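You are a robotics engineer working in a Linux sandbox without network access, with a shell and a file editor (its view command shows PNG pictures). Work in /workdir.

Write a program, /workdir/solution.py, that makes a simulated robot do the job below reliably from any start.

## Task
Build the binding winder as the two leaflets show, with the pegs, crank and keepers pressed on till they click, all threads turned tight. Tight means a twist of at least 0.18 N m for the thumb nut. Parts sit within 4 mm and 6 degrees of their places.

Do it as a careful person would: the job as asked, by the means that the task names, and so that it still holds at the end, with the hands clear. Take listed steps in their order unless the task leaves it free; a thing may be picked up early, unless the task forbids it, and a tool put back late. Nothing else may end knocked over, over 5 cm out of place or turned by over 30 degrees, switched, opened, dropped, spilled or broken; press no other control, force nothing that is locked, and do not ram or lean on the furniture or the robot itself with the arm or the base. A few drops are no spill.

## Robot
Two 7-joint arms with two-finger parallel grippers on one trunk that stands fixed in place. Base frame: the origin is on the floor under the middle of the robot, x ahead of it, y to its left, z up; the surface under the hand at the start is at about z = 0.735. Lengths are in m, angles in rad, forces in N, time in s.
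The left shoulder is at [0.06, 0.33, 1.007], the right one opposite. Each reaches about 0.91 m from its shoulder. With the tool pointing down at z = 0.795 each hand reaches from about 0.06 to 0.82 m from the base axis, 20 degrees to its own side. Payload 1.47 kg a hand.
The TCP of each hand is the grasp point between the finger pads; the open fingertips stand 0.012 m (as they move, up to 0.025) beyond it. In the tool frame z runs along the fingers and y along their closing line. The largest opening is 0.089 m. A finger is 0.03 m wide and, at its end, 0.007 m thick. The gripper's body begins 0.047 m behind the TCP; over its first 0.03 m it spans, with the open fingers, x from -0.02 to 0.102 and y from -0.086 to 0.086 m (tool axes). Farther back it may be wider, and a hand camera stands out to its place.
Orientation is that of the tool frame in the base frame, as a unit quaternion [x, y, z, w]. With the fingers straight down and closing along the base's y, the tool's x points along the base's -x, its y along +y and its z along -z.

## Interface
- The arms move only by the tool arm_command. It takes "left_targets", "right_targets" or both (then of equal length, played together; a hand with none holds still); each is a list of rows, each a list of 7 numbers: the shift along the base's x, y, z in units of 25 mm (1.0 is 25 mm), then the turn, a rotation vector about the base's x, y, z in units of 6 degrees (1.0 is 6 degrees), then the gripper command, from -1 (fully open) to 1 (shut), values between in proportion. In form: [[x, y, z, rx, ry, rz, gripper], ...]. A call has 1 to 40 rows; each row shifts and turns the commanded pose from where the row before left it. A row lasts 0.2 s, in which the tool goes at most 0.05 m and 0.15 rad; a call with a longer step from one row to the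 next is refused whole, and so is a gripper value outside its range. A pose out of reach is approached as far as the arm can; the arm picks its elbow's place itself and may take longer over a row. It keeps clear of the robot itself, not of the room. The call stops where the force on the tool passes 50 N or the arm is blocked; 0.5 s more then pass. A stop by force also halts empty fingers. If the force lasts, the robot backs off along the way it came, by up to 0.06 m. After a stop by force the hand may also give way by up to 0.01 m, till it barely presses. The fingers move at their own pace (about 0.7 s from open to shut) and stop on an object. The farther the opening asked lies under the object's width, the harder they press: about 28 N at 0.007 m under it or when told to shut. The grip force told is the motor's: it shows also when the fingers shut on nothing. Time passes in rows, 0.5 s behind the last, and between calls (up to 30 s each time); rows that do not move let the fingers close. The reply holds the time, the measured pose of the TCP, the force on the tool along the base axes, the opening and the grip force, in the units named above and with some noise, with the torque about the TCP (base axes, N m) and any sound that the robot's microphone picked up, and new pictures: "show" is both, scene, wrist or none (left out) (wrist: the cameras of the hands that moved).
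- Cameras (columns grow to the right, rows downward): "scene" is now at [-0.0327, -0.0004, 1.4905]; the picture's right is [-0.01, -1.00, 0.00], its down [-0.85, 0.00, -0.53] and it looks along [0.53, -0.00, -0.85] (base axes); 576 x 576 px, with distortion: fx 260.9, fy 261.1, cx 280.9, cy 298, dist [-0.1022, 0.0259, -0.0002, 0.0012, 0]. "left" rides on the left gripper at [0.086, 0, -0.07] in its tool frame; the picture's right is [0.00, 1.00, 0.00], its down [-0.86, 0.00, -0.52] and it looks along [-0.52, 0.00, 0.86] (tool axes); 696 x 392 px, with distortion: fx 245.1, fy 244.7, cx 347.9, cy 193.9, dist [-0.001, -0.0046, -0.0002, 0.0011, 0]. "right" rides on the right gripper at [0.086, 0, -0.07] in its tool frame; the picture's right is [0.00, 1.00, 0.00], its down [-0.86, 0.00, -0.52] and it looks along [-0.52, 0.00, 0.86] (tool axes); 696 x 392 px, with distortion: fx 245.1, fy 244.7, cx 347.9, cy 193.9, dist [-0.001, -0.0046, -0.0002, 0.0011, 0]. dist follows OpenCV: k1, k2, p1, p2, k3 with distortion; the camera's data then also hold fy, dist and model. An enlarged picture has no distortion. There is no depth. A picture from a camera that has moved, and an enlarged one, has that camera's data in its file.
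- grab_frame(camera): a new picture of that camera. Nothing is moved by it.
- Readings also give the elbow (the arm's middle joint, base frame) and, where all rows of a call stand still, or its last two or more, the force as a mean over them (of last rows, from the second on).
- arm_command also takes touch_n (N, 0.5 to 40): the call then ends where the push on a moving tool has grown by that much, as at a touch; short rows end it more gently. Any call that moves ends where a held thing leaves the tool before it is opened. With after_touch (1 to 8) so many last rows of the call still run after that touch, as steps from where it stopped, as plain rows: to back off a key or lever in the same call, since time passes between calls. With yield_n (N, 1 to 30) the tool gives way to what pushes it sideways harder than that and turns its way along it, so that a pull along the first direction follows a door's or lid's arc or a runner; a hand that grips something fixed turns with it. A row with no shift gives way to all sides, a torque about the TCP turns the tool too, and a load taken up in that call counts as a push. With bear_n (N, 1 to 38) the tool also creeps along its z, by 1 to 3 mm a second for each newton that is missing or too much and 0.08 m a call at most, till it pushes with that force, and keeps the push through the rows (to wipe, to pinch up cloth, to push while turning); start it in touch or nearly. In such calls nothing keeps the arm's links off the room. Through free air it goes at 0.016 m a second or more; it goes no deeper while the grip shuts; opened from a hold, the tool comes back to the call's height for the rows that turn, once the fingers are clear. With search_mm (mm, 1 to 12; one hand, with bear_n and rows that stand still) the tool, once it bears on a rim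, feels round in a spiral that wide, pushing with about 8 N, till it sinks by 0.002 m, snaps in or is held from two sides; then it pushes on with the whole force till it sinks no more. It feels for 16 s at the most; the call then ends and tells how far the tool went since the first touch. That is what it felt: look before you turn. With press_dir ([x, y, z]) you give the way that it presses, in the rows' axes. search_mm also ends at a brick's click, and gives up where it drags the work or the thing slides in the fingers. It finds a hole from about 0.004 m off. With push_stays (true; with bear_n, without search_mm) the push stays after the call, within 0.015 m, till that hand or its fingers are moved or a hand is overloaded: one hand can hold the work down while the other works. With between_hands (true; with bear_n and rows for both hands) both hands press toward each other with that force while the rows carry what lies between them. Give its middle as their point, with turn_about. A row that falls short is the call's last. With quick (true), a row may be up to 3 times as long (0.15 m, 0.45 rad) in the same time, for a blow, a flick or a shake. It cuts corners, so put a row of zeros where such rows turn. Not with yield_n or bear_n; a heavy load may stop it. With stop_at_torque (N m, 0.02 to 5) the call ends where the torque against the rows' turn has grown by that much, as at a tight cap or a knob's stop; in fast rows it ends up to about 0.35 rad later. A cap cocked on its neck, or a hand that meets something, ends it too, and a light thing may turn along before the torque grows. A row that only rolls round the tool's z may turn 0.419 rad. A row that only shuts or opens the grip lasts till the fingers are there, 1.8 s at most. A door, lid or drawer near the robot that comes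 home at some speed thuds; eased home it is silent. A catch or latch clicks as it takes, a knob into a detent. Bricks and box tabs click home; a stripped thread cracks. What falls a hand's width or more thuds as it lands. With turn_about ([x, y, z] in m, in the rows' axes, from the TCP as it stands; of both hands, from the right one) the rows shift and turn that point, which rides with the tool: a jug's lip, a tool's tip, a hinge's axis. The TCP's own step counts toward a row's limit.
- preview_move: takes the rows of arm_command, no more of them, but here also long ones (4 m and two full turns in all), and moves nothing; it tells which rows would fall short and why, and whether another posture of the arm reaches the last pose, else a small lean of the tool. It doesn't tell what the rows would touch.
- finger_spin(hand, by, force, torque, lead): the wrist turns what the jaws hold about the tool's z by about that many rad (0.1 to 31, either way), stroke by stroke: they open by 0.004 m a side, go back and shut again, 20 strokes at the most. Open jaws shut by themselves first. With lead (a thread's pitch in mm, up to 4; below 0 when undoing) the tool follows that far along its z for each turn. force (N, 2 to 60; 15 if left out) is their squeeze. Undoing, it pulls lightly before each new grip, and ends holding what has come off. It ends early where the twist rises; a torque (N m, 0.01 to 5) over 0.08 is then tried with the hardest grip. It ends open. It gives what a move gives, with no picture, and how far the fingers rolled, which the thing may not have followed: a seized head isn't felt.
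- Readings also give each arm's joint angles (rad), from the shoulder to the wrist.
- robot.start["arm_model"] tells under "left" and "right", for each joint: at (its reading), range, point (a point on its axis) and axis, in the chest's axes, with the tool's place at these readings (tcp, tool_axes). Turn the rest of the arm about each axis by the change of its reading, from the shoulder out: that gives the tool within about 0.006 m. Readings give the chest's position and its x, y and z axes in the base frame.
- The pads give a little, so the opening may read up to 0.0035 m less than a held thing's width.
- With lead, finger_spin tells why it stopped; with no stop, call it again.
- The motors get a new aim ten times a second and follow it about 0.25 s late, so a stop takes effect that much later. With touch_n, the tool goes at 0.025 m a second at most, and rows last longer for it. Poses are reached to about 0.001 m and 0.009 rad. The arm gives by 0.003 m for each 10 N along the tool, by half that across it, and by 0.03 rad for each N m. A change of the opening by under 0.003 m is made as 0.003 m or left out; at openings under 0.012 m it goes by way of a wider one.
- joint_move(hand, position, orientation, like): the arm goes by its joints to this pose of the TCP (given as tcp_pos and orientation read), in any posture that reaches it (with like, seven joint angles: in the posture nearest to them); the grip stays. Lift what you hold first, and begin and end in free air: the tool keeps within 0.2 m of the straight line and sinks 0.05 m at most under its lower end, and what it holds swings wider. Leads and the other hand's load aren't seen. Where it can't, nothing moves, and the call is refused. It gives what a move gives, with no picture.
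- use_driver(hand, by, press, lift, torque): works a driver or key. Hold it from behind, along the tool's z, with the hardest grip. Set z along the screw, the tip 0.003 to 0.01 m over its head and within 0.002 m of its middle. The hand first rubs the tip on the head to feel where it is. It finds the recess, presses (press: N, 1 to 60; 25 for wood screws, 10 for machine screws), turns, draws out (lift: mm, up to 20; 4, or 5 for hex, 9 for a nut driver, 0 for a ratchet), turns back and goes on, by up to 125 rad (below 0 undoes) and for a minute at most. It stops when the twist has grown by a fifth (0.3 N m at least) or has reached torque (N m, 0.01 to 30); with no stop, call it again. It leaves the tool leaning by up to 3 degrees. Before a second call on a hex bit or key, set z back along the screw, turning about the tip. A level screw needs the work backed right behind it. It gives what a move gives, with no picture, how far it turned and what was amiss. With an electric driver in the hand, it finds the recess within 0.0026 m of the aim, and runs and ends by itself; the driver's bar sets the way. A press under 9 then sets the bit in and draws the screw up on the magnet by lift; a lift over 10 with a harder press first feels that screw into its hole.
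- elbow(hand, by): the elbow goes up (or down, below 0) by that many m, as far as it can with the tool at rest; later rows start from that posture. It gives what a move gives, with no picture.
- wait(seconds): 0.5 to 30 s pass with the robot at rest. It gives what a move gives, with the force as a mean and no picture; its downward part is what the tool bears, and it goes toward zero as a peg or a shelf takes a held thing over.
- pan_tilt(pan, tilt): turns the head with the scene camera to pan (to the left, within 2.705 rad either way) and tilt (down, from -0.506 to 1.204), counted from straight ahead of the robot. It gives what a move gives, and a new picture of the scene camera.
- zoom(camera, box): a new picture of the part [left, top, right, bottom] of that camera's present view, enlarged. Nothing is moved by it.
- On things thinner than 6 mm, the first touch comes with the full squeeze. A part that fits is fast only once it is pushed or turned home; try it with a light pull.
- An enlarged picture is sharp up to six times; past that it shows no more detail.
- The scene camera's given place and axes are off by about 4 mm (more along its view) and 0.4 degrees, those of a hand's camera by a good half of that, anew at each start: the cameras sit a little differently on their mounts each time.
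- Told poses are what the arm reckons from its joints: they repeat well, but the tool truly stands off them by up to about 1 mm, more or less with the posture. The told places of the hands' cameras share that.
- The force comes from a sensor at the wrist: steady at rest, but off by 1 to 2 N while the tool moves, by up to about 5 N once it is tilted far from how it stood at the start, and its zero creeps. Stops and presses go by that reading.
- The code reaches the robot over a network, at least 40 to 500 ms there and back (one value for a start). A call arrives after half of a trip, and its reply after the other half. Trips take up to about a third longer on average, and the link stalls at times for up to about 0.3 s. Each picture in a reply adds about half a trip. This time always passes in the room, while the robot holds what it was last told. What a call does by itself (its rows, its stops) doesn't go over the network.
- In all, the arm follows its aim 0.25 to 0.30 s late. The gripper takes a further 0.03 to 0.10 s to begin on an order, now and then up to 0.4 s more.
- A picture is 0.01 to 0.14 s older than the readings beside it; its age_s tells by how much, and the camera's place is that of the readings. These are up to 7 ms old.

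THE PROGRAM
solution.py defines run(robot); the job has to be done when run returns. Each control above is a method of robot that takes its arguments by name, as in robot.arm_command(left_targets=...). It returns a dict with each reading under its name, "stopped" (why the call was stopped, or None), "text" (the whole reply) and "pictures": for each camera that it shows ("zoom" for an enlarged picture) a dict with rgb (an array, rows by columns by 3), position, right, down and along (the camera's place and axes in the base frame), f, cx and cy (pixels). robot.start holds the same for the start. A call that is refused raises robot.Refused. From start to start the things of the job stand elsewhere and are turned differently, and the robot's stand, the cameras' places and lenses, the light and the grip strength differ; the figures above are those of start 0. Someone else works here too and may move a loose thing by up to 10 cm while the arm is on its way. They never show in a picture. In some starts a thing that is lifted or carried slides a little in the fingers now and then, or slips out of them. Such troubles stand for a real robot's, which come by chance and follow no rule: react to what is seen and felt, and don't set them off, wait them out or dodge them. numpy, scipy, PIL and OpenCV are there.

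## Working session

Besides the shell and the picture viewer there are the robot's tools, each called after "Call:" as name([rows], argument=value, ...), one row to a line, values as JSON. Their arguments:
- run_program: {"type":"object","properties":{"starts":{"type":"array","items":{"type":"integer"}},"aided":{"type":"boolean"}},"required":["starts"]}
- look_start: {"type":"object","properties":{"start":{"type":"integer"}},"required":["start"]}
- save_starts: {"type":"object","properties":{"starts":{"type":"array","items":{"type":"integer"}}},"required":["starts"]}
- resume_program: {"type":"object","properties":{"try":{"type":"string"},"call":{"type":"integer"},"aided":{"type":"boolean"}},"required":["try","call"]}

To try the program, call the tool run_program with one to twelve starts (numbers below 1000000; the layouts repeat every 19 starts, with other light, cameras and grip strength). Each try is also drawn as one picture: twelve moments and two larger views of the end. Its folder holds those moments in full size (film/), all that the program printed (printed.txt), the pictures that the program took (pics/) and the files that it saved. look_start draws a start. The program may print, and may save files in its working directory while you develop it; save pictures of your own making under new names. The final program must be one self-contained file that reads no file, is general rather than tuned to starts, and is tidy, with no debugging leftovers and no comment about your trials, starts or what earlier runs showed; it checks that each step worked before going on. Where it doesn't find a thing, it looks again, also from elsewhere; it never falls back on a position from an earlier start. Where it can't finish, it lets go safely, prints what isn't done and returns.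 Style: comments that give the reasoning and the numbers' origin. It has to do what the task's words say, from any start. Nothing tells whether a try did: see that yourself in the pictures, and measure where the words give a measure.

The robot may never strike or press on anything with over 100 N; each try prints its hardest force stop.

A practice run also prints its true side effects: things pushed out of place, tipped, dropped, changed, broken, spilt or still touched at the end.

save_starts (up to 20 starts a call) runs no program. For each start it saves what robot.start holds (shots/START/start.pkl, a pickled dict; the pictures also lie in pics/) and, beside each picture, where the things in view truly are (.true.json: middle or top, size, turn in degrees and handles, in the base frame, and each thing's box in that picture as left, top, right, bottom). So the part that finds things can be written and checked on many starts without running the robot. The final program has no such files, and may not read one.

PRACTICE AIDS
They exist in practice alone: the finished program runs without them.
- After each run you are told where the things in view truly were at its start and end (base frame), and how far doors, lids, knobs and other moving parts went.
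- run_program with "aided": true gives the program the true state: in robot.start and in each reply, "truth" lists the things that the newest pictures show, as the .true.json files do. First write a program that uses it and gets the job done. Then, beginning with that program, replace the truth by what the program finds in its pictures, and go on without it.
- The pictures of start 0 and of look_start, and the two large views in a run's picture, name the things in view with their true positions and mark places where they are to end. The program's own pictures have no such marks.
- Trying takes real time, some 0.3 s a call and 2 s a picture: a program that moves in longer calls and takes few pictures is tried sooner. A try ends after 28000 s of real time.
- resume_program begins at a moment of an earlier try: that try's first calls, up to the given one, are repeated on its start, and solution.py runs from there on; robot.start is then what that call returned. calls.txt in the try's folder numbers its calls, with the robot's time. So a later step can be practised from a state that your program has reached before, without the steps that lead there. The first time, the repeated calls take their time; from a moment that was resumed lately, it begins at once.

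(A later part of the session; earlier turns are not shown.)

```bash
cd /workdir; ls; wc -l src/*; cat build.sh; cat src/a_head.py src/b_shapes.py
```

```text
build.sh
dv.py
exp
full.py
furn.pkl
lib.py
mont.py
o1.txt
o2.txt
ortho.py
pics
res0.pkl
res1.pkl
runs
shots
sm.py
solution.py
src
start0
t1.py
t2.py
t3.py
t4.py
t5.py
t6.py
t7.py
t7b.py
t8.py
t9.py
tr.py
v
  120 src/a_head.py
  198 src/b_shapes.py
   93 src/c_view.py
  150 src/d_edges.py
   61 src/e_find.py
  244 src/f_world.py
  264 src/g_arm.py
 1130 total
#!/bin/bash
cd /workdir; cat src/[a-y]_*.py > lib.py; cat lib.py src/z_*.py > full.py 2>/dev/null; true
"""Build the binding winder: load the reel, then fit pegs, uprights, reel and keepers to the base.

Every part has a small solid model.  Parts are found by colour in the head camera and measured by
laying the model's edges onto enlarged pictures of a hand camera.  Grips and arm postures are planned
against the same models.  A part that no hand can take straight to its place is set down on the way.

Lengths are in m and angles in rad; model dimensions are written in mm, as measured in pictures.
A pose is a 4 x 4 matrix.
"""
import functools
import itertools

import cv2
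import numpy as np
from scipy.spatial import ConvexHull
from scipy.spatial.transform import Rotation

MM = 0.001
DEG = np.pi / 180
EX, EY, UP = np.eye(3)
HANDS = ("left", "right")
TABLE_Z = 0.735                 # given with the task
BOARD_Z = TABLE_Z + 9 * MM      # top of the grey project board


class Setback(Exception):
    """A step did not work; it is looked at afresh and tried again."""


class GiveUp(Exception):
    """The job cannot be finished."""


# ---------------------------------------------------------------------------------------------
# Poses
# ---------------------------------------------------------------------------------------------

def norm(v):
    return float(np.linalg.norm(v))


def unit(v):
    return np.asarray(v, float) / max(norm(v), 1e-12)


def rot(vector):
    return cv2.Rodrigues(np.array(vector, float))[0]


def rotvec(R):
    return Rotation.from_matrix(R).as_rotvec()


def angle_between(a, b):
    return float(np.arccos(np.clip(unit(a) @ unit(b), -1, 1)))


def swing(a, b):
    """The least rotation that takes direction a to direction b."""
    axis = np.cross(a, b)
    if norm(axis) < 1e-9:
        axis = np.cross(a, EX if abs(unit(a)[0]) < 0.9 else EY)
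    return rot(unit(axis) * angle_between(a, b))


def pose(R=None, p=(0, 0, 0)):
    T = np.eye(4)
    if R is not None:
        T[:3, :3] = R
    T[:3, 3] = p
    return T


def at_mm(x, y, z):
    return pose(p=np.array([x, y, z]) * MM)


def spin(angle):
    return pose(rot(UP * angle))


def inverse(T):
    return pose(T[:3, :3].T, -T[:3, :3].T @ T[:3, 3])


def carry(T, points):
    return np.asarray(points) @ T[:3, :3].T + T[:3, 3]


def shifted(T, shift):
    return pose(T[:3, :3], T[:3, 3] + shift)


def turned(T, R, about):
    """Pose T after the rotation R about a point."""
    return pose(R @ T[:3, :3], R @ (T[:3, 3] - about) + about)


def yaw_of(T):
    return float(np.arctan2(T[1, 0], T[0, 0]))


def heading(angle):
    return np.array([np.cos(angle), np.sin(angle), 0.0])


def wrap(angle):
    return (angle + np.pi) % (2 * np.pi) - np.pi


def tool_pose(p, closing, along):
    """Tool pose from its closing line (y) and the direction of its fingers (z)."""
    z = unit(along)
    y = unit(closing - z * (closing @ z))
    return pose(np.c_[np.cross(y, z), y, z], p)


def tool_down(p, yaw):
    """Fingers straight down; at yaw 0 the camera is on the robot's side and looks ahead."""
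    return tool_pose(p, heading(yaw + np.pi / 2), -UP)


# ---------------------------------------------------------------------------------------------
# Solid models
# ---------------------------------------------------------------------------------------------

class Solid:
    """A convex piece: its corners, its face planes (normals @ x <= offsets inside) and its edges."""

    def __init__(self, corners_mm, colour=None):
        corners = np.asarray(corners_mm, float) * MM
        hull = ConvexHull(corners)
        self.corners, self.colour = corners[hull.vertices], colour
        _, first = np.unique(np.round(hull.equations, 5) + 0.0, axis=0, return_index=True)
        self.normals, self.offsets = hull.equations[first, :3], -hull.equations[first, 3]
        self.centre = (corners.min(0) + corners.max(0)) / 2
        self.radius = np.linalg.norm(corners - self.centre, axis=1).max()
        face, k = np.nonzero(hull.neighbors > np.arange(len(hull.simplices))[:, None])
        one, two = hull.equations[face, :3], hull.equations[hull.neighbors[face, k], :3]
        ends = corners[hull.simplices[face, (k + 1) % 3]], corners[hull.simplices[face, (k + 2) % 3]]
        self.edges = np.hstack([*ends, one, two])[(one * two).sum(1) < 0.99999]

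    def gap(self, points):
        """Distance of points from the piece (a little short near edges), below zero inside."""
        return (points @ self.normals.T - self.offsets).max(-1)

    def hides(self, eye, points, skin):
        """Which points the piece, grown by skin, hides from the eye."""
        rate = (points - eye) @ self.normals.T
        room = self.offsets + skin - self.normals @ eye
        t = room / np.where(np.abs(rate) < 1e-12, 1e-12, rate)
        enter = np.where(rate < -1e-12, t, 0).max(1)
        leave = np.where(rate > -1e-12, t, 1).min(1)
        return enter < np.minimum(leave, 1)


def cuboid(xs, ys, zs, colour=None):
    return Solid(list(itertools.product(xs, ys, zs)), colour)


def rounded(xs, ys, zs, radius, colour=None):
    """A cuboid with rounded edges."""
    cores = itertools.product(*[(low + radius, high - radius) for low, high in (xs, ys, zs)])
    rays = [unit(d) * radius for d in itertools.product((-1, 0, 1), repeat=3) if any(d)]
    return Solid([core + ray for core in cores for ray in rays], colour)


def circle(x, y, z, radius, sides=32):
    a = np.arange(sides) * 2 * np.pi / sides
    return np.c_[x + radius * np.cos(a), y + radius * np.sin(a), np.full(sides, float(z))]


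def lathe(profile, colour=None, sides=32, x=0.0):
    """A turned piece from (radius, height) pairs."""
    return Solid(np.vstack([circle(x, 0, z, r, sides) for r, z in profile]), colour)


def rectangle(x, y, z, half_x, half_y):
    return np.array([[x + a * half_x, y + b * half_y, z] for a, b in ((-1, -1), (1, -1), (1, 1), (-1, 1))], float)


def along_edges(edges, spacing):
    """Evenly spaced points on edges, each with the row of its edge."""
    lengths = np.linalg.norm(edges[:, 3:6] - edges[:, :3], axis=1)
    counts = np.maximum(1, np.round(lengths / spacing)).astype(int)
    index = np.repeat(np.arange(len(edges)), counts)
    share = (np.arange(len(index)) - np.repeat(np.cumsum(counts) - counts, counts) + 0.5) / counts[index]
    rows = edges[index]
    return rows[:, :3] + (rows[:, 3:6] - rows[:, :3]) * share[:, None], rows


class Shape:
    """Convex pieces, plus the rims of holes as (polygon in mm, normal of the face they lie in)."""

    def __init__(self, solids, rims=(), spacing=1.5 * MM):
        self.solids, self.rims, self.spacing = list(solids), list(rims), spacing
        self.corners = np.vstack([s.corners for s in self.solids])
        self.centre = (self.corners.min(0) + self.corners.max(0)) / 2
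        self.radius = np.linalg.norm(self.corners - self.centre, axis=1).max()
        points, rows = [], []
        for solid in self.solids:
            p, r = along_edges(solid.edges, spacing)
            # Where two pieces meet there is no edge to be seen.
            outer = np.ones(len(p), bool)
            for other in self.solids:
                if other is not solid:
                    outer &= other.gap(p) > 0.05 * MM
            points.append(p[outer])
            rows.append(r[outer])
        on_solid = sum(map(len, points))
        for polygon, normal in self.rims:
            start = polygon * MM
            p, r = along_edges(np.hstack([start, np.roll(start, 1, 0), np.tile(normal, (len(start), 2))]), spacing)
            points.append(p)
            rows.append(r)
        self.points, rows = np.vstack(points), np.vstack(rows)
        self.tangents = rows[:, 3:6] - rows[:, :3]
        self.tangents /= np.linalg.norm(self.tangents, axis=1, keepdims=True)
        self.sides = rows[:, 6:9], rows[:, 9:12]
        # Rims and creases of over 50 degrees show whenever they face the camera, other edges only as outline.
        self.sharp = ((self.sides[0] * self.sides[1]).sum(1) < 0.64) | (np.arange(len(rows)) >= on_solid)
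        self.skin = self.cover_surface(max(2.5 * MM, spacing * 1.5))

    def cover_surface(self, spacing):
        """Points all over the surface, for testing clearances."""
        found = []
        for solid in self.solids:
            low, high = solid.corners.min(0), solid.corners.max(0)
            axes = [np.linspace(a, b, int(np.ceil((b - a) / spacing)) + 1) for a, b in zip(low, high)]
            grid = np.stack(np.meshgrid(*axes, indexing="ij"), -1).reshape(-1, 3)
            gaps = (grid @ solid.normals.T - solid.offsets).astype(np.float32)
            near = np.abs(gaps.max(1)) < 0.55 * spacing
            face = gaps[near].argmax(1)
            onto = grid[near] - solid.normals[face] * gaps[near].max(1)[:, None]
            found += [onto[solid.gap(onto) < 0.2 * MM], solid.corners]
        return np.vstack(found)

    def moved(self, T):
        """Pieces and rims in another frame, to be joined into a larger shape."""
        return ([Solid(carry(T, s.corners) / MM, s.colour) for s in self.solids],
                [(carry(T, polygon * MM) / MM, T[:3, :3] @ normal) for polygon, normal in self.rims])


def bore(radius, bottom, top):
    return [(circle(0, 0, top, radius), UP), (circle(0, 0, bottom, radius), -UP)]


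def prong(side):
    outline = [(5.8, 0), (22, 0), (22, 92), (7.6, 92), (5.8, 88)]
    return Solid([(x, side * y, z) for x in (-10, 10) for y, z in outline], "brown")


# Each part has its origin in the middle of its underside and z along the way it is put on.
SHAPES = {
    "board": Shape([cuboid((-380, 380), (-170, 170), (0, 9))], spacing=12 * MM),
    "base": Shape([cuboid((-85, 85), (-75, 75), (0, 22), "wood")],
                  [(rectangle(x, 25, 22, 10.5, 22.5), UP) for x in (-45, 45)]
                  + [(circle(x, -52, 22, 6.4, 16), UP) for x in (-22, 22)], spacing=3 * MM),
    "block": Shape([cuboid((-110, 110), (-40, 40), (0, 26), "wood")],
                   [(circle(x, 0, 26, r, 16), UP) for x, r in ((-85, 6.5), (0, 5.5), (85, 6.5))], spacing=3 * MM),
    "axle": Shape([lathe([(4, 0), (5, 1), (5, 26)], sides=24), lathe([(12.5, 26), (12.5, 32)], "teal"),
                   lathe([(44.3, 32), (45, 32.7), (45, 36.3), (44.3, 37)], "teal", 64),
                   lathe([(5, 37), (5, 133), (4, 134)], sides=24)], [(circle(0, 0, 134, 4, 24), UP)], spacing=2 * MM),
    "roll": Shape([lathe([(28, 0), (28, 32)], "pink", 48)], bore(8.7, 0, 32) + bore(5.7, 0, 32), spacing=2 * MM),
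    "disc": Shape([lathe([(44.3, 0), (45, 0.7), (45, 4.3), (44.3, 5)], "teal", 64),
                   lathe([(12.5, 5), (12.5, 13)], "teal")], bore(5.4, 0, 13), spacing=2 * MM),
    "nut": Shape([lathe([(15.5, 0), (15.5, 12)], "black", 12)], bore(5.7, 0, 12), spacing=1 * MM),
    "crank": Shape([lathe([(11, 0), (11, 17)], "red"), rounded((7, 46), (-7, 7), (0.5, 12.5), 2.5, "red"),
                    lathe([(4, 12), (4, 16)], "wood", 16, 38),
                    lathe([(4, 16), (7, 19.5), (7, 36.5), (5, 38.5)], "wood", 24, 38)],
                   [(circle(0, 0, 0, 5.3), -UP)], spacing=1 * MM),
    "peg": Shape([lathe([(5, 0), (6, 1), (6, 50.5)], "gold", 24),
                  lathe([(6, 50.5), (8, 55), (8, 59), (5.2, 61.8), (2.5, 63)], "gold", 24)], spacing=1 * MM),
    "upright": Shape([prong(-1), prong(1), cuboid((-10, 10), (-5.8, 5.8), (0, 71), "brown")]),
    "keeper": Shape([rounded((-10, 10), (-22, 22), (9.5, 20), 1.5, "black"),
                     cuboid((-9.7, 9.7), (-5.3, 5.3), (0, 10), "black")], spacing=1 * MM),
}


def joined(*pieces):
    """One shape from (shape, pose) pairs."""
    moved = [shape.moved(T) for shape, T in pieces]
    return Shape(sum((m[0] for m in moved), []), sum((m[1] for m in moved), []), spacing=2 * MM)


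# Heights of the reel's parts on the axle, in mm.  The nut meets the thread 9 mm above its seat.
SEATS = {"roll": 37, "disc": 69, "nut": 82, "crank": 120}
THREAD_START = 91
ROUND_NUT = Shape([lathe([(15.2, 0), (15.2, 12)], "black")])    # on the reel its turn is not known
REEL = [(SHAPES["axle"], np.eye(4))]
for layer in SEATS:
    REEL.append((ROUND_NUT if layer == "nut" else SHAPES[layer], at_mm(0, 0, SEATS[layer])))
    SHAPES["axle+" + layer] = joined(*REEL)
SHAPES["reel"] = SHAPES.pop("axle+crank")

# Turns that leave a part looking the same; parts in ROUND may also be turned about z at will.
HALF_TURN = spin(np.pi)
TWINS = {"upright": [HALF_TURN], "keeper": [HALF_TURN], "block": [HALF_TURN],
         "roll": [pose(rot(EX * np.pi), (0, 0, 32 * MM))], "nut": [pose(rot(EX * np.pi), (0, 0, 12 * MM))]}
ROUND = ("axle", "roll", "disc", "nut", "peg", "axle+roll", "axle+disc", "axle+nut")


def resting_side(shape, middle_mm, up):
    """Which way is up for a part that lies on the face of its hull that is under its middle."""
    planes = ConvexHull(shape.corners).equations
    rate = -planes[:, :3] @ unit(up)
    depth = -(planes[:, :3] @ np.array(middle_mm) * MM + planes[:, 3]) / np.maximum(rate, 1e-9)
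    return -planes[depth.argmin(), :3]


# The ways each part can lie, as the direction in the part that then points up; the usual one first.
RESTS = {kind: [resting_side(SHAPES[kind], middle, up) for up in ups] for kind, middle, ups in (
    ("base", (0, 0, 11), [UP]), ("block", (0, 0, 13), [UP]),
    ("axle", (0, 0, 50), [UP, EX, EX + UP]), ("roll", (0, 0, 16), [UP, EX]), ("disc", (0, 0, 3), [UP, -UP]),
    ("nut", (0, 0, 6), [UP, heading(15 * DEG)]), ("peg", (0, 0, 33), [EX, UP]),
    ("crank", (15, 0, 11), [EY, -EY, UP, -UP]), ("upright", (0, 0, 44), [UP, EX, EY]),
    ("keeper", (0, 0, 13), [UP, -UP, EX, EY + UP, EY]),
    ("reel", (0, 0, 55), [heading(a * 45 * DEG) for a in (4, 3, 5, 2, 6, 1, 7)]))}
```

```bash
cd /workdir; cat src/c_view.py src/d_edges.py
```

```text
# ---------------------------------------------------------------------------------------------
# Pictures
# ---------------------------------------------------------------------------------------------

class View:
    """An undistorted picture with its camera's pose (axes: right, down, along)."""

    def __init__(self, camera, rgb, told, f, centre):
        self.camera, self.rgb, self.told, self.f, self.centre = camera, rgb, told, f, np.array(centre, float)
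        self.T = told               # the told pose once the mount's error is taken off
        self.screens = []           # (solid, pose) of the robot's own pieces that may be in the way
        self.levels = []

    def project(self, points):
        local = (np.asarray(points) - self.T[:3, 3]) @ self.T[:3, :3]
        return self.f * local[..., :2] / np.maximum(local[..., 2:], 1e-3) + self.centre

    def on_plane(self, pixels, z):
        """Where the rays of these pixels meet the level plane at height z."""
        xy = (np.asarray(pixels, float) - self.centre) / self.f
        rays = np.concatenate([xy, np.ones_like(xy[..., :1])], -1) @ self.T[:3, :3].T
        return self.T[:3, 3] + rays * (z - self.T[2, 3]) / np.minimum(rays[..., 2:], -1e-3)

    def pixel_size(self, point):
        return max((point - self.T[:3, 3]) @ self.T[:3, 2], 0.02) / self.f

    def contains(self, pixels, margin=0):
        h, w = self.rgb.shape[:2]
        return ((pixels >= margin) & (pixels <= np.array([w, h]) - 1 - margin)).all(-1)

    def flatten(self, image, origin, across, down, size):
        """A plane as seen face on: its pixel (0, 0) lies at origin, and across and down are one pixel's steps."""
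        lens = np.array([[self.f, 0, self.centre[0]], [0, self.f, self.centre[1]], [0, 0, 1]])
        warp = lens @ self.T[:3, :3].T @ np.c_[across, down, origin - self.T[:3, 3]]
        return cv2.warpPerspective(image, warp, size, flags=cv2.INTER_LINEAR | cv2.WARP_INVERSE_MAP,
                                   borderMode=cv2.BORDER_REPLICATE)

    def outline(self, corners):
        """The polygon that a convex piece covers, in sixteenths of a pixel."""
        local = (corners - self.T[:3, 3]) @ self.T[:3, :3]
        near = 0.01
        ahead, behind = local[local[:, 2] >= near], local[local[:, 2] < near]
        if not len(ahead):
            return np.full((1, 1, 2), -1600, np.int32)
        cuts = [ahead + (b - ahead) * (near - ahead[:, 2:]) / (b[2] - ahead[:, 2:]) for b in behind]
        local = np.vstack([ahead, *cuts])
        return cv2.convexHull(np.round((self.f * local[:, :2] / local[:, 2:] + self.centre) * 16).astype(np.int32))

    def cover(self, pieces):
        """Mask of the pixels that convex pieces cover, each given by its corners."""
        mask = np.zeros(self.rgb.shape[:2], np.uint8)
        for corners in pieces:
            cv2.fillConvexPoly(mask, self.outline(corners), 1, shift=4)
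        return mask > 0

    def level(self, k):
        """The picture halved k times, as logarithms so that an edge in shadow counts like a lit one."""
        if not self.levels:
            self.levels.append(np.log(cv2.GaussianBlur(self.rgb.astype(np.float32), (0, 0), 0.7) + 20))
        while len(self.levels) <= k:
            self.levels.append(cv2.pyrDown(self.levels[-1]))
        return self.levels[k]


def camera_pose(picture):
    axes = np.c_[picture["right"], picture["down"], picture["along"]]
    return pose(Rotation.from_matrix(axes).as_matrix(), picture["position"])


def view_of(camera, picture):
    return View(camera, picture["rgb"], camera_pose(picture), picture["f"], (picture["cx"], picture["cy"]))


def stitch(tiles):
    """One large view from enlarged pictures that were taken from the same place."""
    f = min(t.f for t in tiles)
    low = np.min([-t.centre / t.f for t in tiles], 0)
    high = np.max([(np.array(t.rgb.shape[1::-1]) - t.centre) / t.f for t in tiles], 0)
    size, centre = tuple(((high - low) * f).astype(int)), -low * f
    total, weight = np.zeros(size[::-1] + (3,), np.float32), np.zeros(size[::-1], np.float32)
    for tile in tiles:
        warp = np.c_[np.eye(2) * f / tile.f, centre - tile.centre * f / tile.f]
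        h, w = tile.rgb.shape[:2]
        # Fading each tile out at its border leaves no seam that could pass for an edge.
        fade = np.outer(np.minimum(np.arange(h), np.arange(h)[::-1]) + 0.01,
                        np.minimum(np.arange(w), np.arange(w)[::-1]) + 0.01).astype(np.float32)
        fade = cv2.warpAffine(fade, warp, size)
        total += cv2.warpAffine(tile.rgb, warp, size, borderMode=cv2.BORDER_REPLICATE) * fade[..., None]
        weight += fade
    rgb = np.where(weight[..., None] > 0, total / np.maximum(weight, 1e-6)[..., None] + 0.5, 128)
    return View(tiles[0].camera, rgb.astype(np.uint8), tiles[0].told, f, centre)


# ---------------------------------------------------------------------------------------------
# Measuring: a model's edges are laid onto the edges in the pictures
# ---------------------------------------------------------------------------------------------

def visible_edges(view, shape, T, others=()):
    """The model's edge points that the view shows: places, pixels, and normals in the picture."""
    eye = view.T[:3, 3]
    local_eye = carry(inverse(T), eye)
    one, two = (((shape.points - local_eye) * side).sum(1) < 0 for side in shape.sides)
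    index = np.nonzero((one != two) | (shape.sharp & one))[0]
    places = carry(T, shape.points[index])
    pixels = view.project(places)
    shown = view.contains(pixels, 4)
    for solid in shape.solids:
        shown &= ~solid.hides(local_eye, shape.points[index], -0.1 * MM)
    middle = carry(T, shape.centre)
    for solid, S in [*others, *view.screens]:
        centre = carry(S, solid.centre)
        if norm(np.cross(centre - eye, unit(middle - eye))) < solid.radius + shape.radius:
            back = inverse(S)
            shown &= ~solid.hides(carry(back, eye), carry(back, places), 0.8 * MM)
    run = view.project(places + shape.tangents[index] @ T[:3, :3].T * MM) - pixels
    normals = run[:, ::-1] * (1, -1) / np.maximum(np.linalg.norm(run, axis=1, keepdims=True), 1e-9)
    return places[shown], pixels[shown], normals[shown]


def contrast_across(view, level, pixels, normals, steps):
    """How fast the colour changes along each normal, at these steps from its pixel."""
    steps = np.r_[steps[0] - 1, steps, steps[-1] + 1]
    line = pixels[:, None] / 2 ** level + normals[:, None] * steps[:, None]
    beside = (normals[:, ::-1] * (1.5, -1.5))[:, None]
    profile = sum(cv2.remap(view.level(level), (line + k * beside).astype(np.float32), None, cv2.INTER_LINEAR,
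                            borderMode=cv2.BORDER_REPLICATE) for k in (-1, 0, 1)) / 3
    return np.linalg.norm(profile[:, 2:] - profile[:, :-2], axis=2)


def edgeness(contrast):
    """0 for grain and soft shadows, near 1 for a clear edge (a change of 12 % over two pixels gives 0.5)."""
    return contrast ** 2 / (contrast ** 2 + 0.12 ** 2)


def edge_terms(view, shape, T, reach, others=()):
    """How far each edge point lies from the picture's edge (m), how that changes with the pose, and its weight."""
    places, pixels, normals = visible_edges(view, shape, T, others)
    if len(places) < 8:
        return np.zeros(0), np.zeros((0, 6)), np.zeros(0)
    middle = carry(T, shape.centre)
    span = max(reach / view.pixel_size(middle), 1.2)
    level = int(np.clip(np.log2(span / 2), 0, 3))
    span /= 2 ** level
    steps = np.arange(-int(2 * span) - 2, int(2 * span) + 3, dtype=float)
    contrast = contrast_across(view, level, pixels, normals, steps)
    before, here, after = contrast[:, :-2], contrast[:, 1:-1], contrast[:, 2:]
    peaks = (here >= before) & (here > after)
    offsets = steps[1:-1] + np.where(peaks, 0.5 * (after - before) / np.maximum(2 * here - before - after, 1e-6), 0)
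    merit = peaks * edgeness(here) * np.exp(-0.5 * (offsets / span) ** 2)
    best = np.arange(len(places)), merit.argmax(1)
    local = (places - view.T[:3, 3]) @ view.T[:3, :3]
    across = np.c_[normals, -(normals * local[:, :2]).sum(1) / local[:, 2]] @ view.T[:3, :3].T
    return offsets[best] * 2 ** level * local[:, 2] / view.f, np.c_[across, np.cross(places - middle, across)], merit[best]


def edge_information(view, shape, T, reach, others=()):
    """Normal equations of one view, and the share of the model's edges that found an edge."""
    misses, slopes, weights = edge_terms(view, shape, T, reach, others)
    if not len(misses):
        return np.zeros((6, 6)), np.zeros(6), 0.0
    # Neighbouring points err alike, so a view counts as 40 independent ones at the most.
    noise = max(0.3 * reach, 0.6 * view.pixel_size(carry(T, shape.centre)), 0.2 * MM)
    weighted = slopes.T * weights * min(1, 40 / len(misses)) / noise ** 2
    return weighted @ slopes, weighted @ misses, float(weights.mean())


def nudged(T, step, about):
    return shifted(turned(T, rot(step[3:]), about), step[:3])


def near_pose(shape, expected, shift, turn, axes=np.eye(3)):
    """What is known beforehand: the pose, to within these shifts and turns along the given axes."""
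    frame = np.kron(np.eye(2), axes)
    matrix = frame @ np.diag(1 / np.r_[np.ones(3) * shift, np.ones(3) * turn] ** 2) @ frame.T

    def knowledge(T):
        back = np.r_[carry(expected, shape.centre) - carry(T, shape.centre), rotvec(expected[:3, :3] @ T[:3, :3].T)]
        return matrix, matrix @ back
    return knowledge


def slide_onto_edges(view, shape, T, reach, others=(), normal=UP):
    """Shift the model within a plane to where most of its edges meet edges of the picture."""
    _, pixels, normals = visible_edges(view, shape, T, others)
    if len(pixels) < 8:
        return T
    middle = carry(T, shape.centre)
    span = reach / view.pixel_size(middle)
    level = int(np.clip(np.log2(span / 8), 0, 3))
    n = int(span / 2 ** level) + 1
    edges = edgeness(contrast_across(view, level, pixels, normals, np.arange(-n - 1, n + 2, dtype=float)))
    shifts = np.array([s for s in itertools.product(range(-n, n + 1), repeat=2) if np.hypot(*s) <= n])
    columns = np.round(shifts @ normals.T).astype(int) + n + 1
    merit = edges[np.arange(len(pixels)), columns].mean(1) * (1 - 0.15 * (shifts ** 2).sum(1) / n ** 2)
    pixel = view.project(middle) + shifts[merit.argmax()] * 2 ** level
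    ray = view.T[:3, :3] @ np.r_[(pixel - view.centre) / view.f, 1]
    if abs(unit(ray) @ normal) < 0.4:
        normal = ray
    return shifted(T, view.T[:3, 3] + ray * ((middle - view.T[:3, 3]) @ normal) / (ray @ normal) - middle)


def fit(views, shape, T, knowledge, reach=2.5 * MM, others=()):
    """The pose that suits the views and the knowledge best, and the share of its edges that were found."""
    finest = max(0.35 * MM, min(view.pixel_size(carry(T, shape.centre)) for view in views))
    for stage in [*np.geomspace(max(reach, finest), finest, 9), finest, finest, finest]:
        terms = [edge_information(view, shape, T, stage, others) for view in views]
        matrix, pull = knowledge(T)
        step = np.linalg.solve(matrix + sum(t[0] for t in terms), pull + sum(t[1] for t in terms))
        T = nudged(T, step, carry(T, shape.centre))
    return T, float(np.mean([t[2] for t in terms]))


def calibrate(views, things, shift, turn):
    """The error of a camera's mount, from things given as (shape, pose, knowledge) that its views show.

    Returns the correction in the camera's axes, the things' poses and the share of edges that were found.
    """
    error, poses, size = np.zeros(6), [T for _, T, _ in things], 6 + 6 * len(things)
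    finest = max(0.35 * MM, views[0].pixel_size(poses[0][:3, 3]))
    for stage in [*np.geomspace(2 * shift, finest, 12), finest, finest]:
        matrix, pull, shares = np.zeros((size, size)), np.zeros(size), []
        matrix[:6, :6] = np.diag(1 / np.repeat([shift, turn], 3) ** 2)
        pull[:6] = -matrix[:6, :6] @ error
        for k, ((shape, _, knowledge), T) in enumerate(zip(things, poses)):
            own = np.eye(6, size, 6 + 6 * k)
            terms = [(own, *knowledge(T))]
            for view in views:
                view.T = view.told @ pose(rot(error[3:]), error[:3])
                # To the picture, a move of the camera is the opposite move of the thing.
                R, lever = view.T[:3, :3], carry(T, shape.centre) - view.T[:3, 3]
                both = own.copy()
                both[:, :6] = -np.block([[R, np.cross(R.T, lever).T], [np.zeros((3, 3)), R]])
                *equations, share = edge_information(view, shape, T, stage)
                terms.append((both, *equations))
                shares.append(share)
            matrix += sum(J.T @ m @ J for J, m, _ in terms)
            pull += sum(J.T @ p for J, _, p in terms)
        step = np.linalg.solve(matrix, pull).reshape(-1, 6)
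        error += step[0]
        poses = [nudged(T, s, carry(T, shape.centre)) for (shape, _, _), T, s in zip(things, poses, step[1:])]
    return pose(rot(error[3:]), error[:3]), poses, float(np.mean(shares))
```

```bash
cd /workdir; cat src/e_find.py src/f_world.py
```

```text
# ---------------------------------------------------------------------------------------------
# Finding the board and the leaflets
# ---------------------------------------------------------------------------------------------

LEAFLET_LEAN = 30 * DEG
# Width, height and the heavily inked patches (left, right, bottom, top; mm from the middle of the foot).
LEAFLETS = [(420, 304, [(-196, 30, 281, 299), (-190, -107, 178, 208), (-90, 40, 25, 55), (-60, 28, 55, 120),
                        (62, 180, 13, 118), (52, 180, 126, 140), (28, 78, 195, 232)]),
            (360, 274, [(-175, 92, 249, 267), (-160, -104, 144, 160), (-64, -34, 190, 212), (-53, 12, 28, 76),
                        (66, 146, 20, 100), (42, 158, 112, 124)])]


def find_board(view):
    """The board's pose: it is the dark rectangle with light table all round it."""
    step, rim = 4 * MM, 3
    pattern = np.pad(np.zeros((85, 190), np.float32), rim, constant_values=1)
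    pattern[2 * rim:-2 * rim, 2 * rim:-2 * rim] = np.nan
    pattern = (pattern == 1) / np.sum(pattern == 1) - (pattern == 0) / np.sum(pattern == 0)
    brightness, found = view.level(0).mean(2), []
    for yaw in np.arange(-120, -59, 1.5) * DEG:
        across, down = heading(yaw) * step, heading(yaw - np.pi / 2) * step
        origin = np.array([0.48, 0.08, BOARD_Z]) - 180 * across - 110 * down
        flat = view.flatten(brightness, origin, across, down, (360, 220))
        _, merit, _, (u, v) = cv2.minMaxLoc(cv2.matchTemplate(flat, pattern.astype(np.float32), cv2.TM_CCORR))
        middle = origin + (u + rim + 94.5) * across + (v + rim + 42) * down
        found.append((merit, pose(rot(UP * yaw), middle - 9 * MM * UP)))
    merit, T = max(found, key=lambda f: f[0])
    T, share = fit([view], SHAPES["board"], T, near_pose(SHAPES["board"], T, 0.01, (0.01, 0.01, 0.05)), 6 * MM)
    if merit < 0.15 or share < 0.35:
        raise Setback("the project board is not in view")
    return pose(rot(UP * yaw_of(T)), [T[0, 3], T[1, 3], TABLE_Z])


def find_leaflet(view, board, width, height, patches):
    """A leaflet as a solid wedge with its pose, found by where it carries ink; None if it is not seen."""
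    step = 5
    pattern = np.zeros((height // step, width // step), np.float32)
    for left, right, bottom, top in patches:
        pattern[(height - top) // step:(height - bottom) // step,
                (left + width // 2) // step:(right + width // 2) // step] = 1
    ink = cv2.GaussianBlur(-view.level(0).min(2), (0, 0), 3)

    def match(yaw, depth):
        across, back = heading(yaw), heading(yaw + np.pi / 2)
        down = -UP * np.cos(LEAFLET_LEAN) - back * np.sin(LEAFLET_LEAN)
        foot = board[:3, 3] + back * depth - across * 0.6
        flat = view.flatten(ink, foot - down * height * MM, across * step * MM, down * step * MM, (280, len(pattern)))
        _, merit, _, (u, _) = cv2.minMaxLoc(cv2.matchTemplate(flat, pattern, cv2.TM_CCOEFF_NORMED))
        return merit, yaw, depth, foot + across * (u * step + width / 2) * MM

    best = max((match(yaw_of(board) + a * DEG, d) for a in range(-28, 29, 4) for d in np.arange(0.05, 0.5, 0.012)),
               key=lambda m: m[0])
    for turn, shift in ((2 * DEG, 6 * MM), (1 * DEG, 3 * MM)):
        best = max((match(best[1] + a * turn, best[2] + d * shift) for a in range(-2, 3) for d in range(-4, 5)),
                   key=lambda m: m[0])
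    if best[0] < 0.5:
        return None
    profile = [(0, 0), (height * np.sin(LEAFLET_LEAN), height * np.cos(LEAFLET_LEAN)), (195, 0)]
    return Solid([(x, y, z) for x in (-width / 2, width / 2) for y, z in profile]), pose(rot(UP * best[1]), best[3])


# ---------------------------------------------------------------------------------------------
# What is where
# ---------------------------------------------------------------------------------------------

class Thing:
    """A part.  Its pose is kept relative to the part that carries it, if there is one."""

    def __init__(self, kind, T):
        self.kind, self.carrier, self.offset = kind, None, T

    @property
    def shape(self):
        return SHAPES[self.kind]

    @property
    def T(self):
        return self.offset if self.carrier is None else self.carrier.T @ self.offset

    @T.setter
    def T(self, T):
        self.offset = T if self.carrier is None else inverse(self.carrier.T) @ T

    @property
    def middle(self):
        return carry(self.T, self.shape.centre)

    def put(self, T, carrier=None):
        self.carrier = carrier
        self.T = T


class World:
    def __init__(self, board, leaflets):
        self.board, self.leaflets, self.things = board, leaflets, []

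    def all(self, kind):
        return [thing for thing in self.things if thing.kind == kind]

    def pieces(self, *left_out):
        """Every piece that may hide something, with its pose."""
        return [(s, thing.T) for thing in self.things if thing not in left_out for s in thing.shape.solids]

    def table(self):
        """Corners of the table top as far back as the leaflets: 1.25 m wide, the board near its front."""
        return carry(self.board, rectangle(0, 0.13, 0, 0.585, 0.32))

    def floor(self, points, kind=None):
        """Height of what lies under the points: table, board, or the top of the base or block."""
        height = np.full(len(points), TABLE_Z)
        flats = [] if kind in ("base", "block") else self.all("base") + self.all("block")
        for T, shape in [(self.board, SHAPES["board"])] + [(thing.T, thing.shape) for thing in flats]:
            size = shape.corners.max(0)
            over = (np.abs(carry(inverse(T), points)[:, :2]) < size[:2]).all(1)
            if shape is not SHAPES["board"]:
                # What merely touches the side of the base or block does not lie on it.
                over &= points[:, 2] > T[2, 3] + size[2] - 5 * MM
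            height[over] = np.maximum(height[over], T[2, 3] + size[2])
        return height

    def settled(self, kind, T):
        """The pose lowered or raised until the part touches what is under it."""
        skin = carry(T, SHAPES[kind].skin)
        return shifted(T, -UP * (skin[:, 2] - self.floor(skin, kind)).min())

    def at_edge(self, kind, T):
        """The outward directions of those edges of the board that run under the part."""
        local = carry(inverse(self.board) @ T, SHAPES[kind].corners)
        return [self.board[:3, k] * side for k, half in ((0, 0.38), (1, 0.17)) for side in (-1, 1)
                if (side * local[:, k]).min() - 6 * MM < half < (side * local[:, k]).max() + 6 * MM]

    def resting(self, kind, tilt):
        """Knowledge for a fit: the part lies on something, within this tilt of a way in which it can lie."""
        def knowledge(T):
            expected = shifted(levelled(kind, T)[0], self.settled(kind, T)[:3, 3] - T[:3, 3])
            return near_pose(SHAPES[kind], expected, (0.02, 0.02, (0.4 + 3 * tilt) * MM), (tilt, tilt, 0.5))(T)
        return knowledge

    def fit_resting(self, views, kind, T, reach, others=()):
        """Poses of a loose part near T, level and aslant, each with the share of its edges that were found."""
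        shape = SHAPES[kind]
        fits = [fit(views, shape, levelled(kind, T)[0], self.resting(kind, 0.005), reach, others)]
        starts, middle = [T], carry(fits[0][0], shape.centre)
        if shape.radius < 0.05:
            starts += [turned(fits[0][0], rot(np.cross(UP, outward) * a * DEG), middle)
                       for outward in self.at_edge(kind, T) for a in (15, 33)]
        return fits + [fit(views, shape, start, self.resting(kind, 0.3), reach, others) for start in starts]

    def oddity(self, kind, T):
        """A pose that is seldom seen has to fit better by this much to be believed."""
        level, usual = levelled(kind, T)
        slant = norm(rotvec(level[:3, :3] @ T[:3, :3].T))
        return 0.1 * (not usual) + min(1, slant / (3 * DEG)) * (0.03 if self.at_edge(kind, T) else 0.12)


def levelled(kind, T):
    """The pose turned into the nearest way in which the part can lie, and whether that is its usual way."""
    up = T[2, :3]
    sides = [(S[:3, :3] @ side, k) for k, side in enumerate(RESTS[kind]) for S in [np.eye(4), *TWINS.get(kind, [])]]
    if kind in ROUND:
        sides = [(heading(np.arctan2(up[1], up[0])) * np.hypot(*side[:2]) + UP * side[2], k) for side, k in sides]
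    side, k = max(sides, key=lambda s: s[0] @ up)
    usual = k == 0 or kind == "reel" or (kind == "crank" and k == 1)
    return turned(T, swing(T[:3, :3] @ side, UP), carry(T, SHAPES[kind].centre)), usual


# ---------------------------------------------------------------------------------------------
# Finding the parts by colour and outline
# ---------------------------------------------------------------------------------------------

class Colours:
    """For each colour a map of the view: 1 where it shows, -1 on bare board or table, 0 where nothing can be told."""

    def __init__(self, view, world):
        self.view = view
        # The dark gap between the leaflets is left out with them.
        self.open = view.cover([world.table()]) & ~view.cover(
            [carry(T, solid.corners * (1.2, 1, 1)) for solid, T in world.leaflets]
            + [carry(T, solid.corners) for solid, T in view.screens])
        logs = np.log(cv2.GaussianBlur(view.rgb.astype(np.float32), (0, 0), 1) + 8)
        on_board = view.cover([carry(world.board, SHAPES["board"].corners)])
        # Board and table are grey: they give the white balance.  Parts differ from them by over 0.25 in hue.
        tint = logs[..., ::2] - logs[..., 1:2]
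        grey = self.open & (np.abs(tint).max(2) < 0.25)
        if grey.sum() < 200:
            grey = np.ones_like(grey)
        red, blue = np.moveaxis(tint - np.median(tint[grey][::7], 0), 2, 0)
        # The table is 0.6 brighter than the board (in logarithms); soft shadows go with a wide median.
        light = logs[..., 1] + 0.6 * on_board
        light -= np.median(light[grey][::7])
        coarse = np.clip(np.where(grey, light, 0)[::6, ::6] * 60 + 160, 0, 255).astype(np.uint8)
        window = int(np.clip(0.11 / view.pixel_size(view.on_plane(view.centre, BOARD_Z)) / 12, 3, 40)) * 2 + 1
        light -= (cv2.resize(cv2.medianBlur(coarse, window), light.shape[::-1]).astype(np.float32) - 160) / 60
        coloured = np.hypot(red, blue) > 0.22
        hue = np.arctan2(blue, red) / DEG
        masks = {name: coloured & (low < hue) & (hue <= high) for name, low, high in (
            ("pink", 12, 70), ("red", -17, 12), ("brown", -56, -17), ("wood", -70, -45), ("gold", -110, -66))}
        masks["teal"] = red < -0.25
        masks["brown"] &= (hue > -49) | (light < 0)
        dark = np.clip(-(light + 0.22) / 0.1, -1, 1)
        self.maps = {name: np.where(mask, 1, np.where(coloured | (dark == 1), -0.3, -1)) for name, mask in masks.items()}
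        self.maps["black"] = np.where(coloured, -0.3, dark)
        self.maps = {name: (values * self.open).astype(np.float32) for name, values in self.maps.items()}

    def strike_out(self, shape, T):
        """Take a known part's own colours off the maps."""
        for solid in shape.solids:
            if solid.colour:
                covered = cv2.dilate(self.view.cover([carry(T, solid.corners)]).astype(np.uint8), np.ones((5, 5)))
                np.minimum(self.maps[solid.colour], np.where(covered, -0.2, 1), out=self.maps[solid.colour])

    def silhouettes(self, shape, T, scale):
        """Small masks of the shape, one for each colour; their middle is where the shape's middle shows."""
        middle = carry(T, shape.centre)
        half = int(1.35 * shape.radius / self.view.pixel_size(middle) * scale) + 4
        pixel, masks = self.view.project(middle), {}
        for solid in shape.solids:
            if solid.colour:
                points = ((self.view.project(carry(T, solid.corners)) - pixel) * scale + half) * 16
                mask = masks.setdefault(solid.colour, np.zeros((2 * half + 1,) * 2, np.uint8))
                cv2.fillConvexPoly(mask, cv2.convexHull(points.astype(np.int32)), 1, shift=4)
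        return masks, half

    def agreement(self, shape, T, scale=None, around=0):
        """How well the colours suit the shape (1 at best), at its place or shifted by up to so many small pixels."""
        scale = scale or min(1, 24 * self.view.pixel_size(carry(T, shape.centre)) / shape.radius)
        masks, half = self.silhouettes(shape, T, scale)
        corner = self.view.project(carry(T, shape.centre)) * scale - half - around
        total, area = 0, max(1, sum(int(mask.sum()) for mask in masks.values()))
        for colour, mask in masks.items():
            patch = cv2.warpAffine(self.maps[colour], np.c_[np.eye(2) * scale, -corner], (2 * (half + around) + 1,) * 2)
            rim = cv2.dilate(mask, np.ones((7, 7))) - cv2.dilate(mask, np.ones((3, 3)))
            total = total + cv2.matchTemplate(patch, mask.astype(np.float32), cv2.TM_CCORR) \
                - cv2.matchTemplate(np.maximum(patch, 0), rim.astype(np.float32), cv2.TM_CCORR)
        return total / area

    def guesses(self, world, kind):
        """Rough poses of this kind of part, from every patch of its main colour."""
        view, shape = self.view, SHAPES[kind]
        colour = next(solid.colour for solid in shape.solids if solid.colour)
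        patches = cv2.morphologyEx((self.maps[colour] > 0.5).astype(np.uint8), cv2.MORPH_OPEN, np.ones((3, 3)))
        count, _, boxes, _ = cv2.connectedComponentsWithStats(cv2.dilate(patches, np.ones((5, 5))))
        for left, top, width, height, area in sorted(boxes[1:count].tolist(), key=lambda box: -box[4])[:8]:
            pixel = np.array([left + width / 2, top + height / 2])
            size = view.pixel_size(view.on_plane(pixel, BOARD_Z))
            if area * size ** 2 < 0.12 * shape.radius ** 2:
                continue
            scale = min(1, 20 * size / shape.radius)
            around, found = int(max(width, height) * scale / 2) + 6, []
            for side, up in enumerate(RESTS[kind]):
                still = kind in ROUND and abs(up[2]) > 0.99
                for yaw in np.arange(0, 1 if still else 360, 12) * DEG:
                    R = rot(UP * yaw) @ swing(up, UP)
                    rise = (R @ shape.centre)[2] - (shape.corners @ R[2]).min()
                    T = pose(R, view.on_plane(pixel, BOARD_Z + rise) - R @ shape.centre)
                    merits = self.agreement(shape, T, scale, around)
                    for _ in range(2):
                        _, merit, _, place = cv2.minMaxLoc(merits)
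                        found.append((merit, side, R, rise, pixel + (np.array(place) - around) / scale))
                        cv2.circle(merits, place, 10, -1, -1)
            kept = []
            for merit, side, R, rise, where in sorted(found, key=lambda f: -f[0]):
                alike = [k for k in kept if norm(k[0] - where) * size < 0.5 * shape.radius]
                same_side = [k for k in alike if k[1] == side]
                if merit < max([0.12] + [k[3] - 0.3 for k in alike]) or len(alike) > 5 or len(same_side) > 2 or any(
                        norm(rotvec(k[2] @ S[:3, :3] @ R.T)) < 20 * DEG
                        for k in same_side for S in [np.eye(4), *TWINS.get(kind, [])]):
                    continue
                kept.append((where, side, R, merit))
                floors = world.floor(view.on_plane(where, BOARD_Z + rise) + circle(0, 0, 0.1, 12 * MM, 8), kind)
                for z in {*floors, min(floors.min(), BOARD_Z)}:
                    yield pose(R, view.on_plane(where, z + rise) - R @ shape.centre)

    def rating(self, world, kind, T, share):
        """One figure for how believable a pose is: by its edges, its colours, and how much it accounts for."""
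        shape = SHAPES[kind]
        agreement = float(self.agreement(shape, T)[0, 0])
        if agreement < 0.15 or share < 0.35:
            return 0
        length = len(visible_edges(self.view, shape, T)[0]) * shape.spacing
        return share + agreement + 0.2 * np.log(max(length, MM) / 0.2) - world.oddity(kind, T)


def find_parts(view, world, kinds):
    """Add to the world the parts of these kinds (one for each entry) that the view shows; returns those not found."""
    colours, missing, candidates = Colours(view, world), list(kinds), []
    for thing in world.things:
        colours.strike_out(thing.shape, thing.T)
    for kind in dict.fromkeys(kinds):
        for guess in colours.guesses(world, kind):
            reach = 3 * MM + 0.05 * SHAPES[kind].radius
            candidates += [(kind, *fitted) for fitted in world.fit_resting([view], kind, guess, reach)]
    while missing:
        rated = sorted(((colours.rating(world, *c), c) for c in candidates if c[0] in missing), key=lambda r: -r[0])
        candidates = [candidate for rating, candidate in rated if rating > 0.8]
        if not candidates:
            break
        kind, T, _ = candidates.pop(0)
        world.things.append(Thing(kind, T))
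        world.things[-1].rating = rated[0][0]
        missing.remove(kind)
        colours.strike_out(SHAPES[kind], T)
    return missing
```

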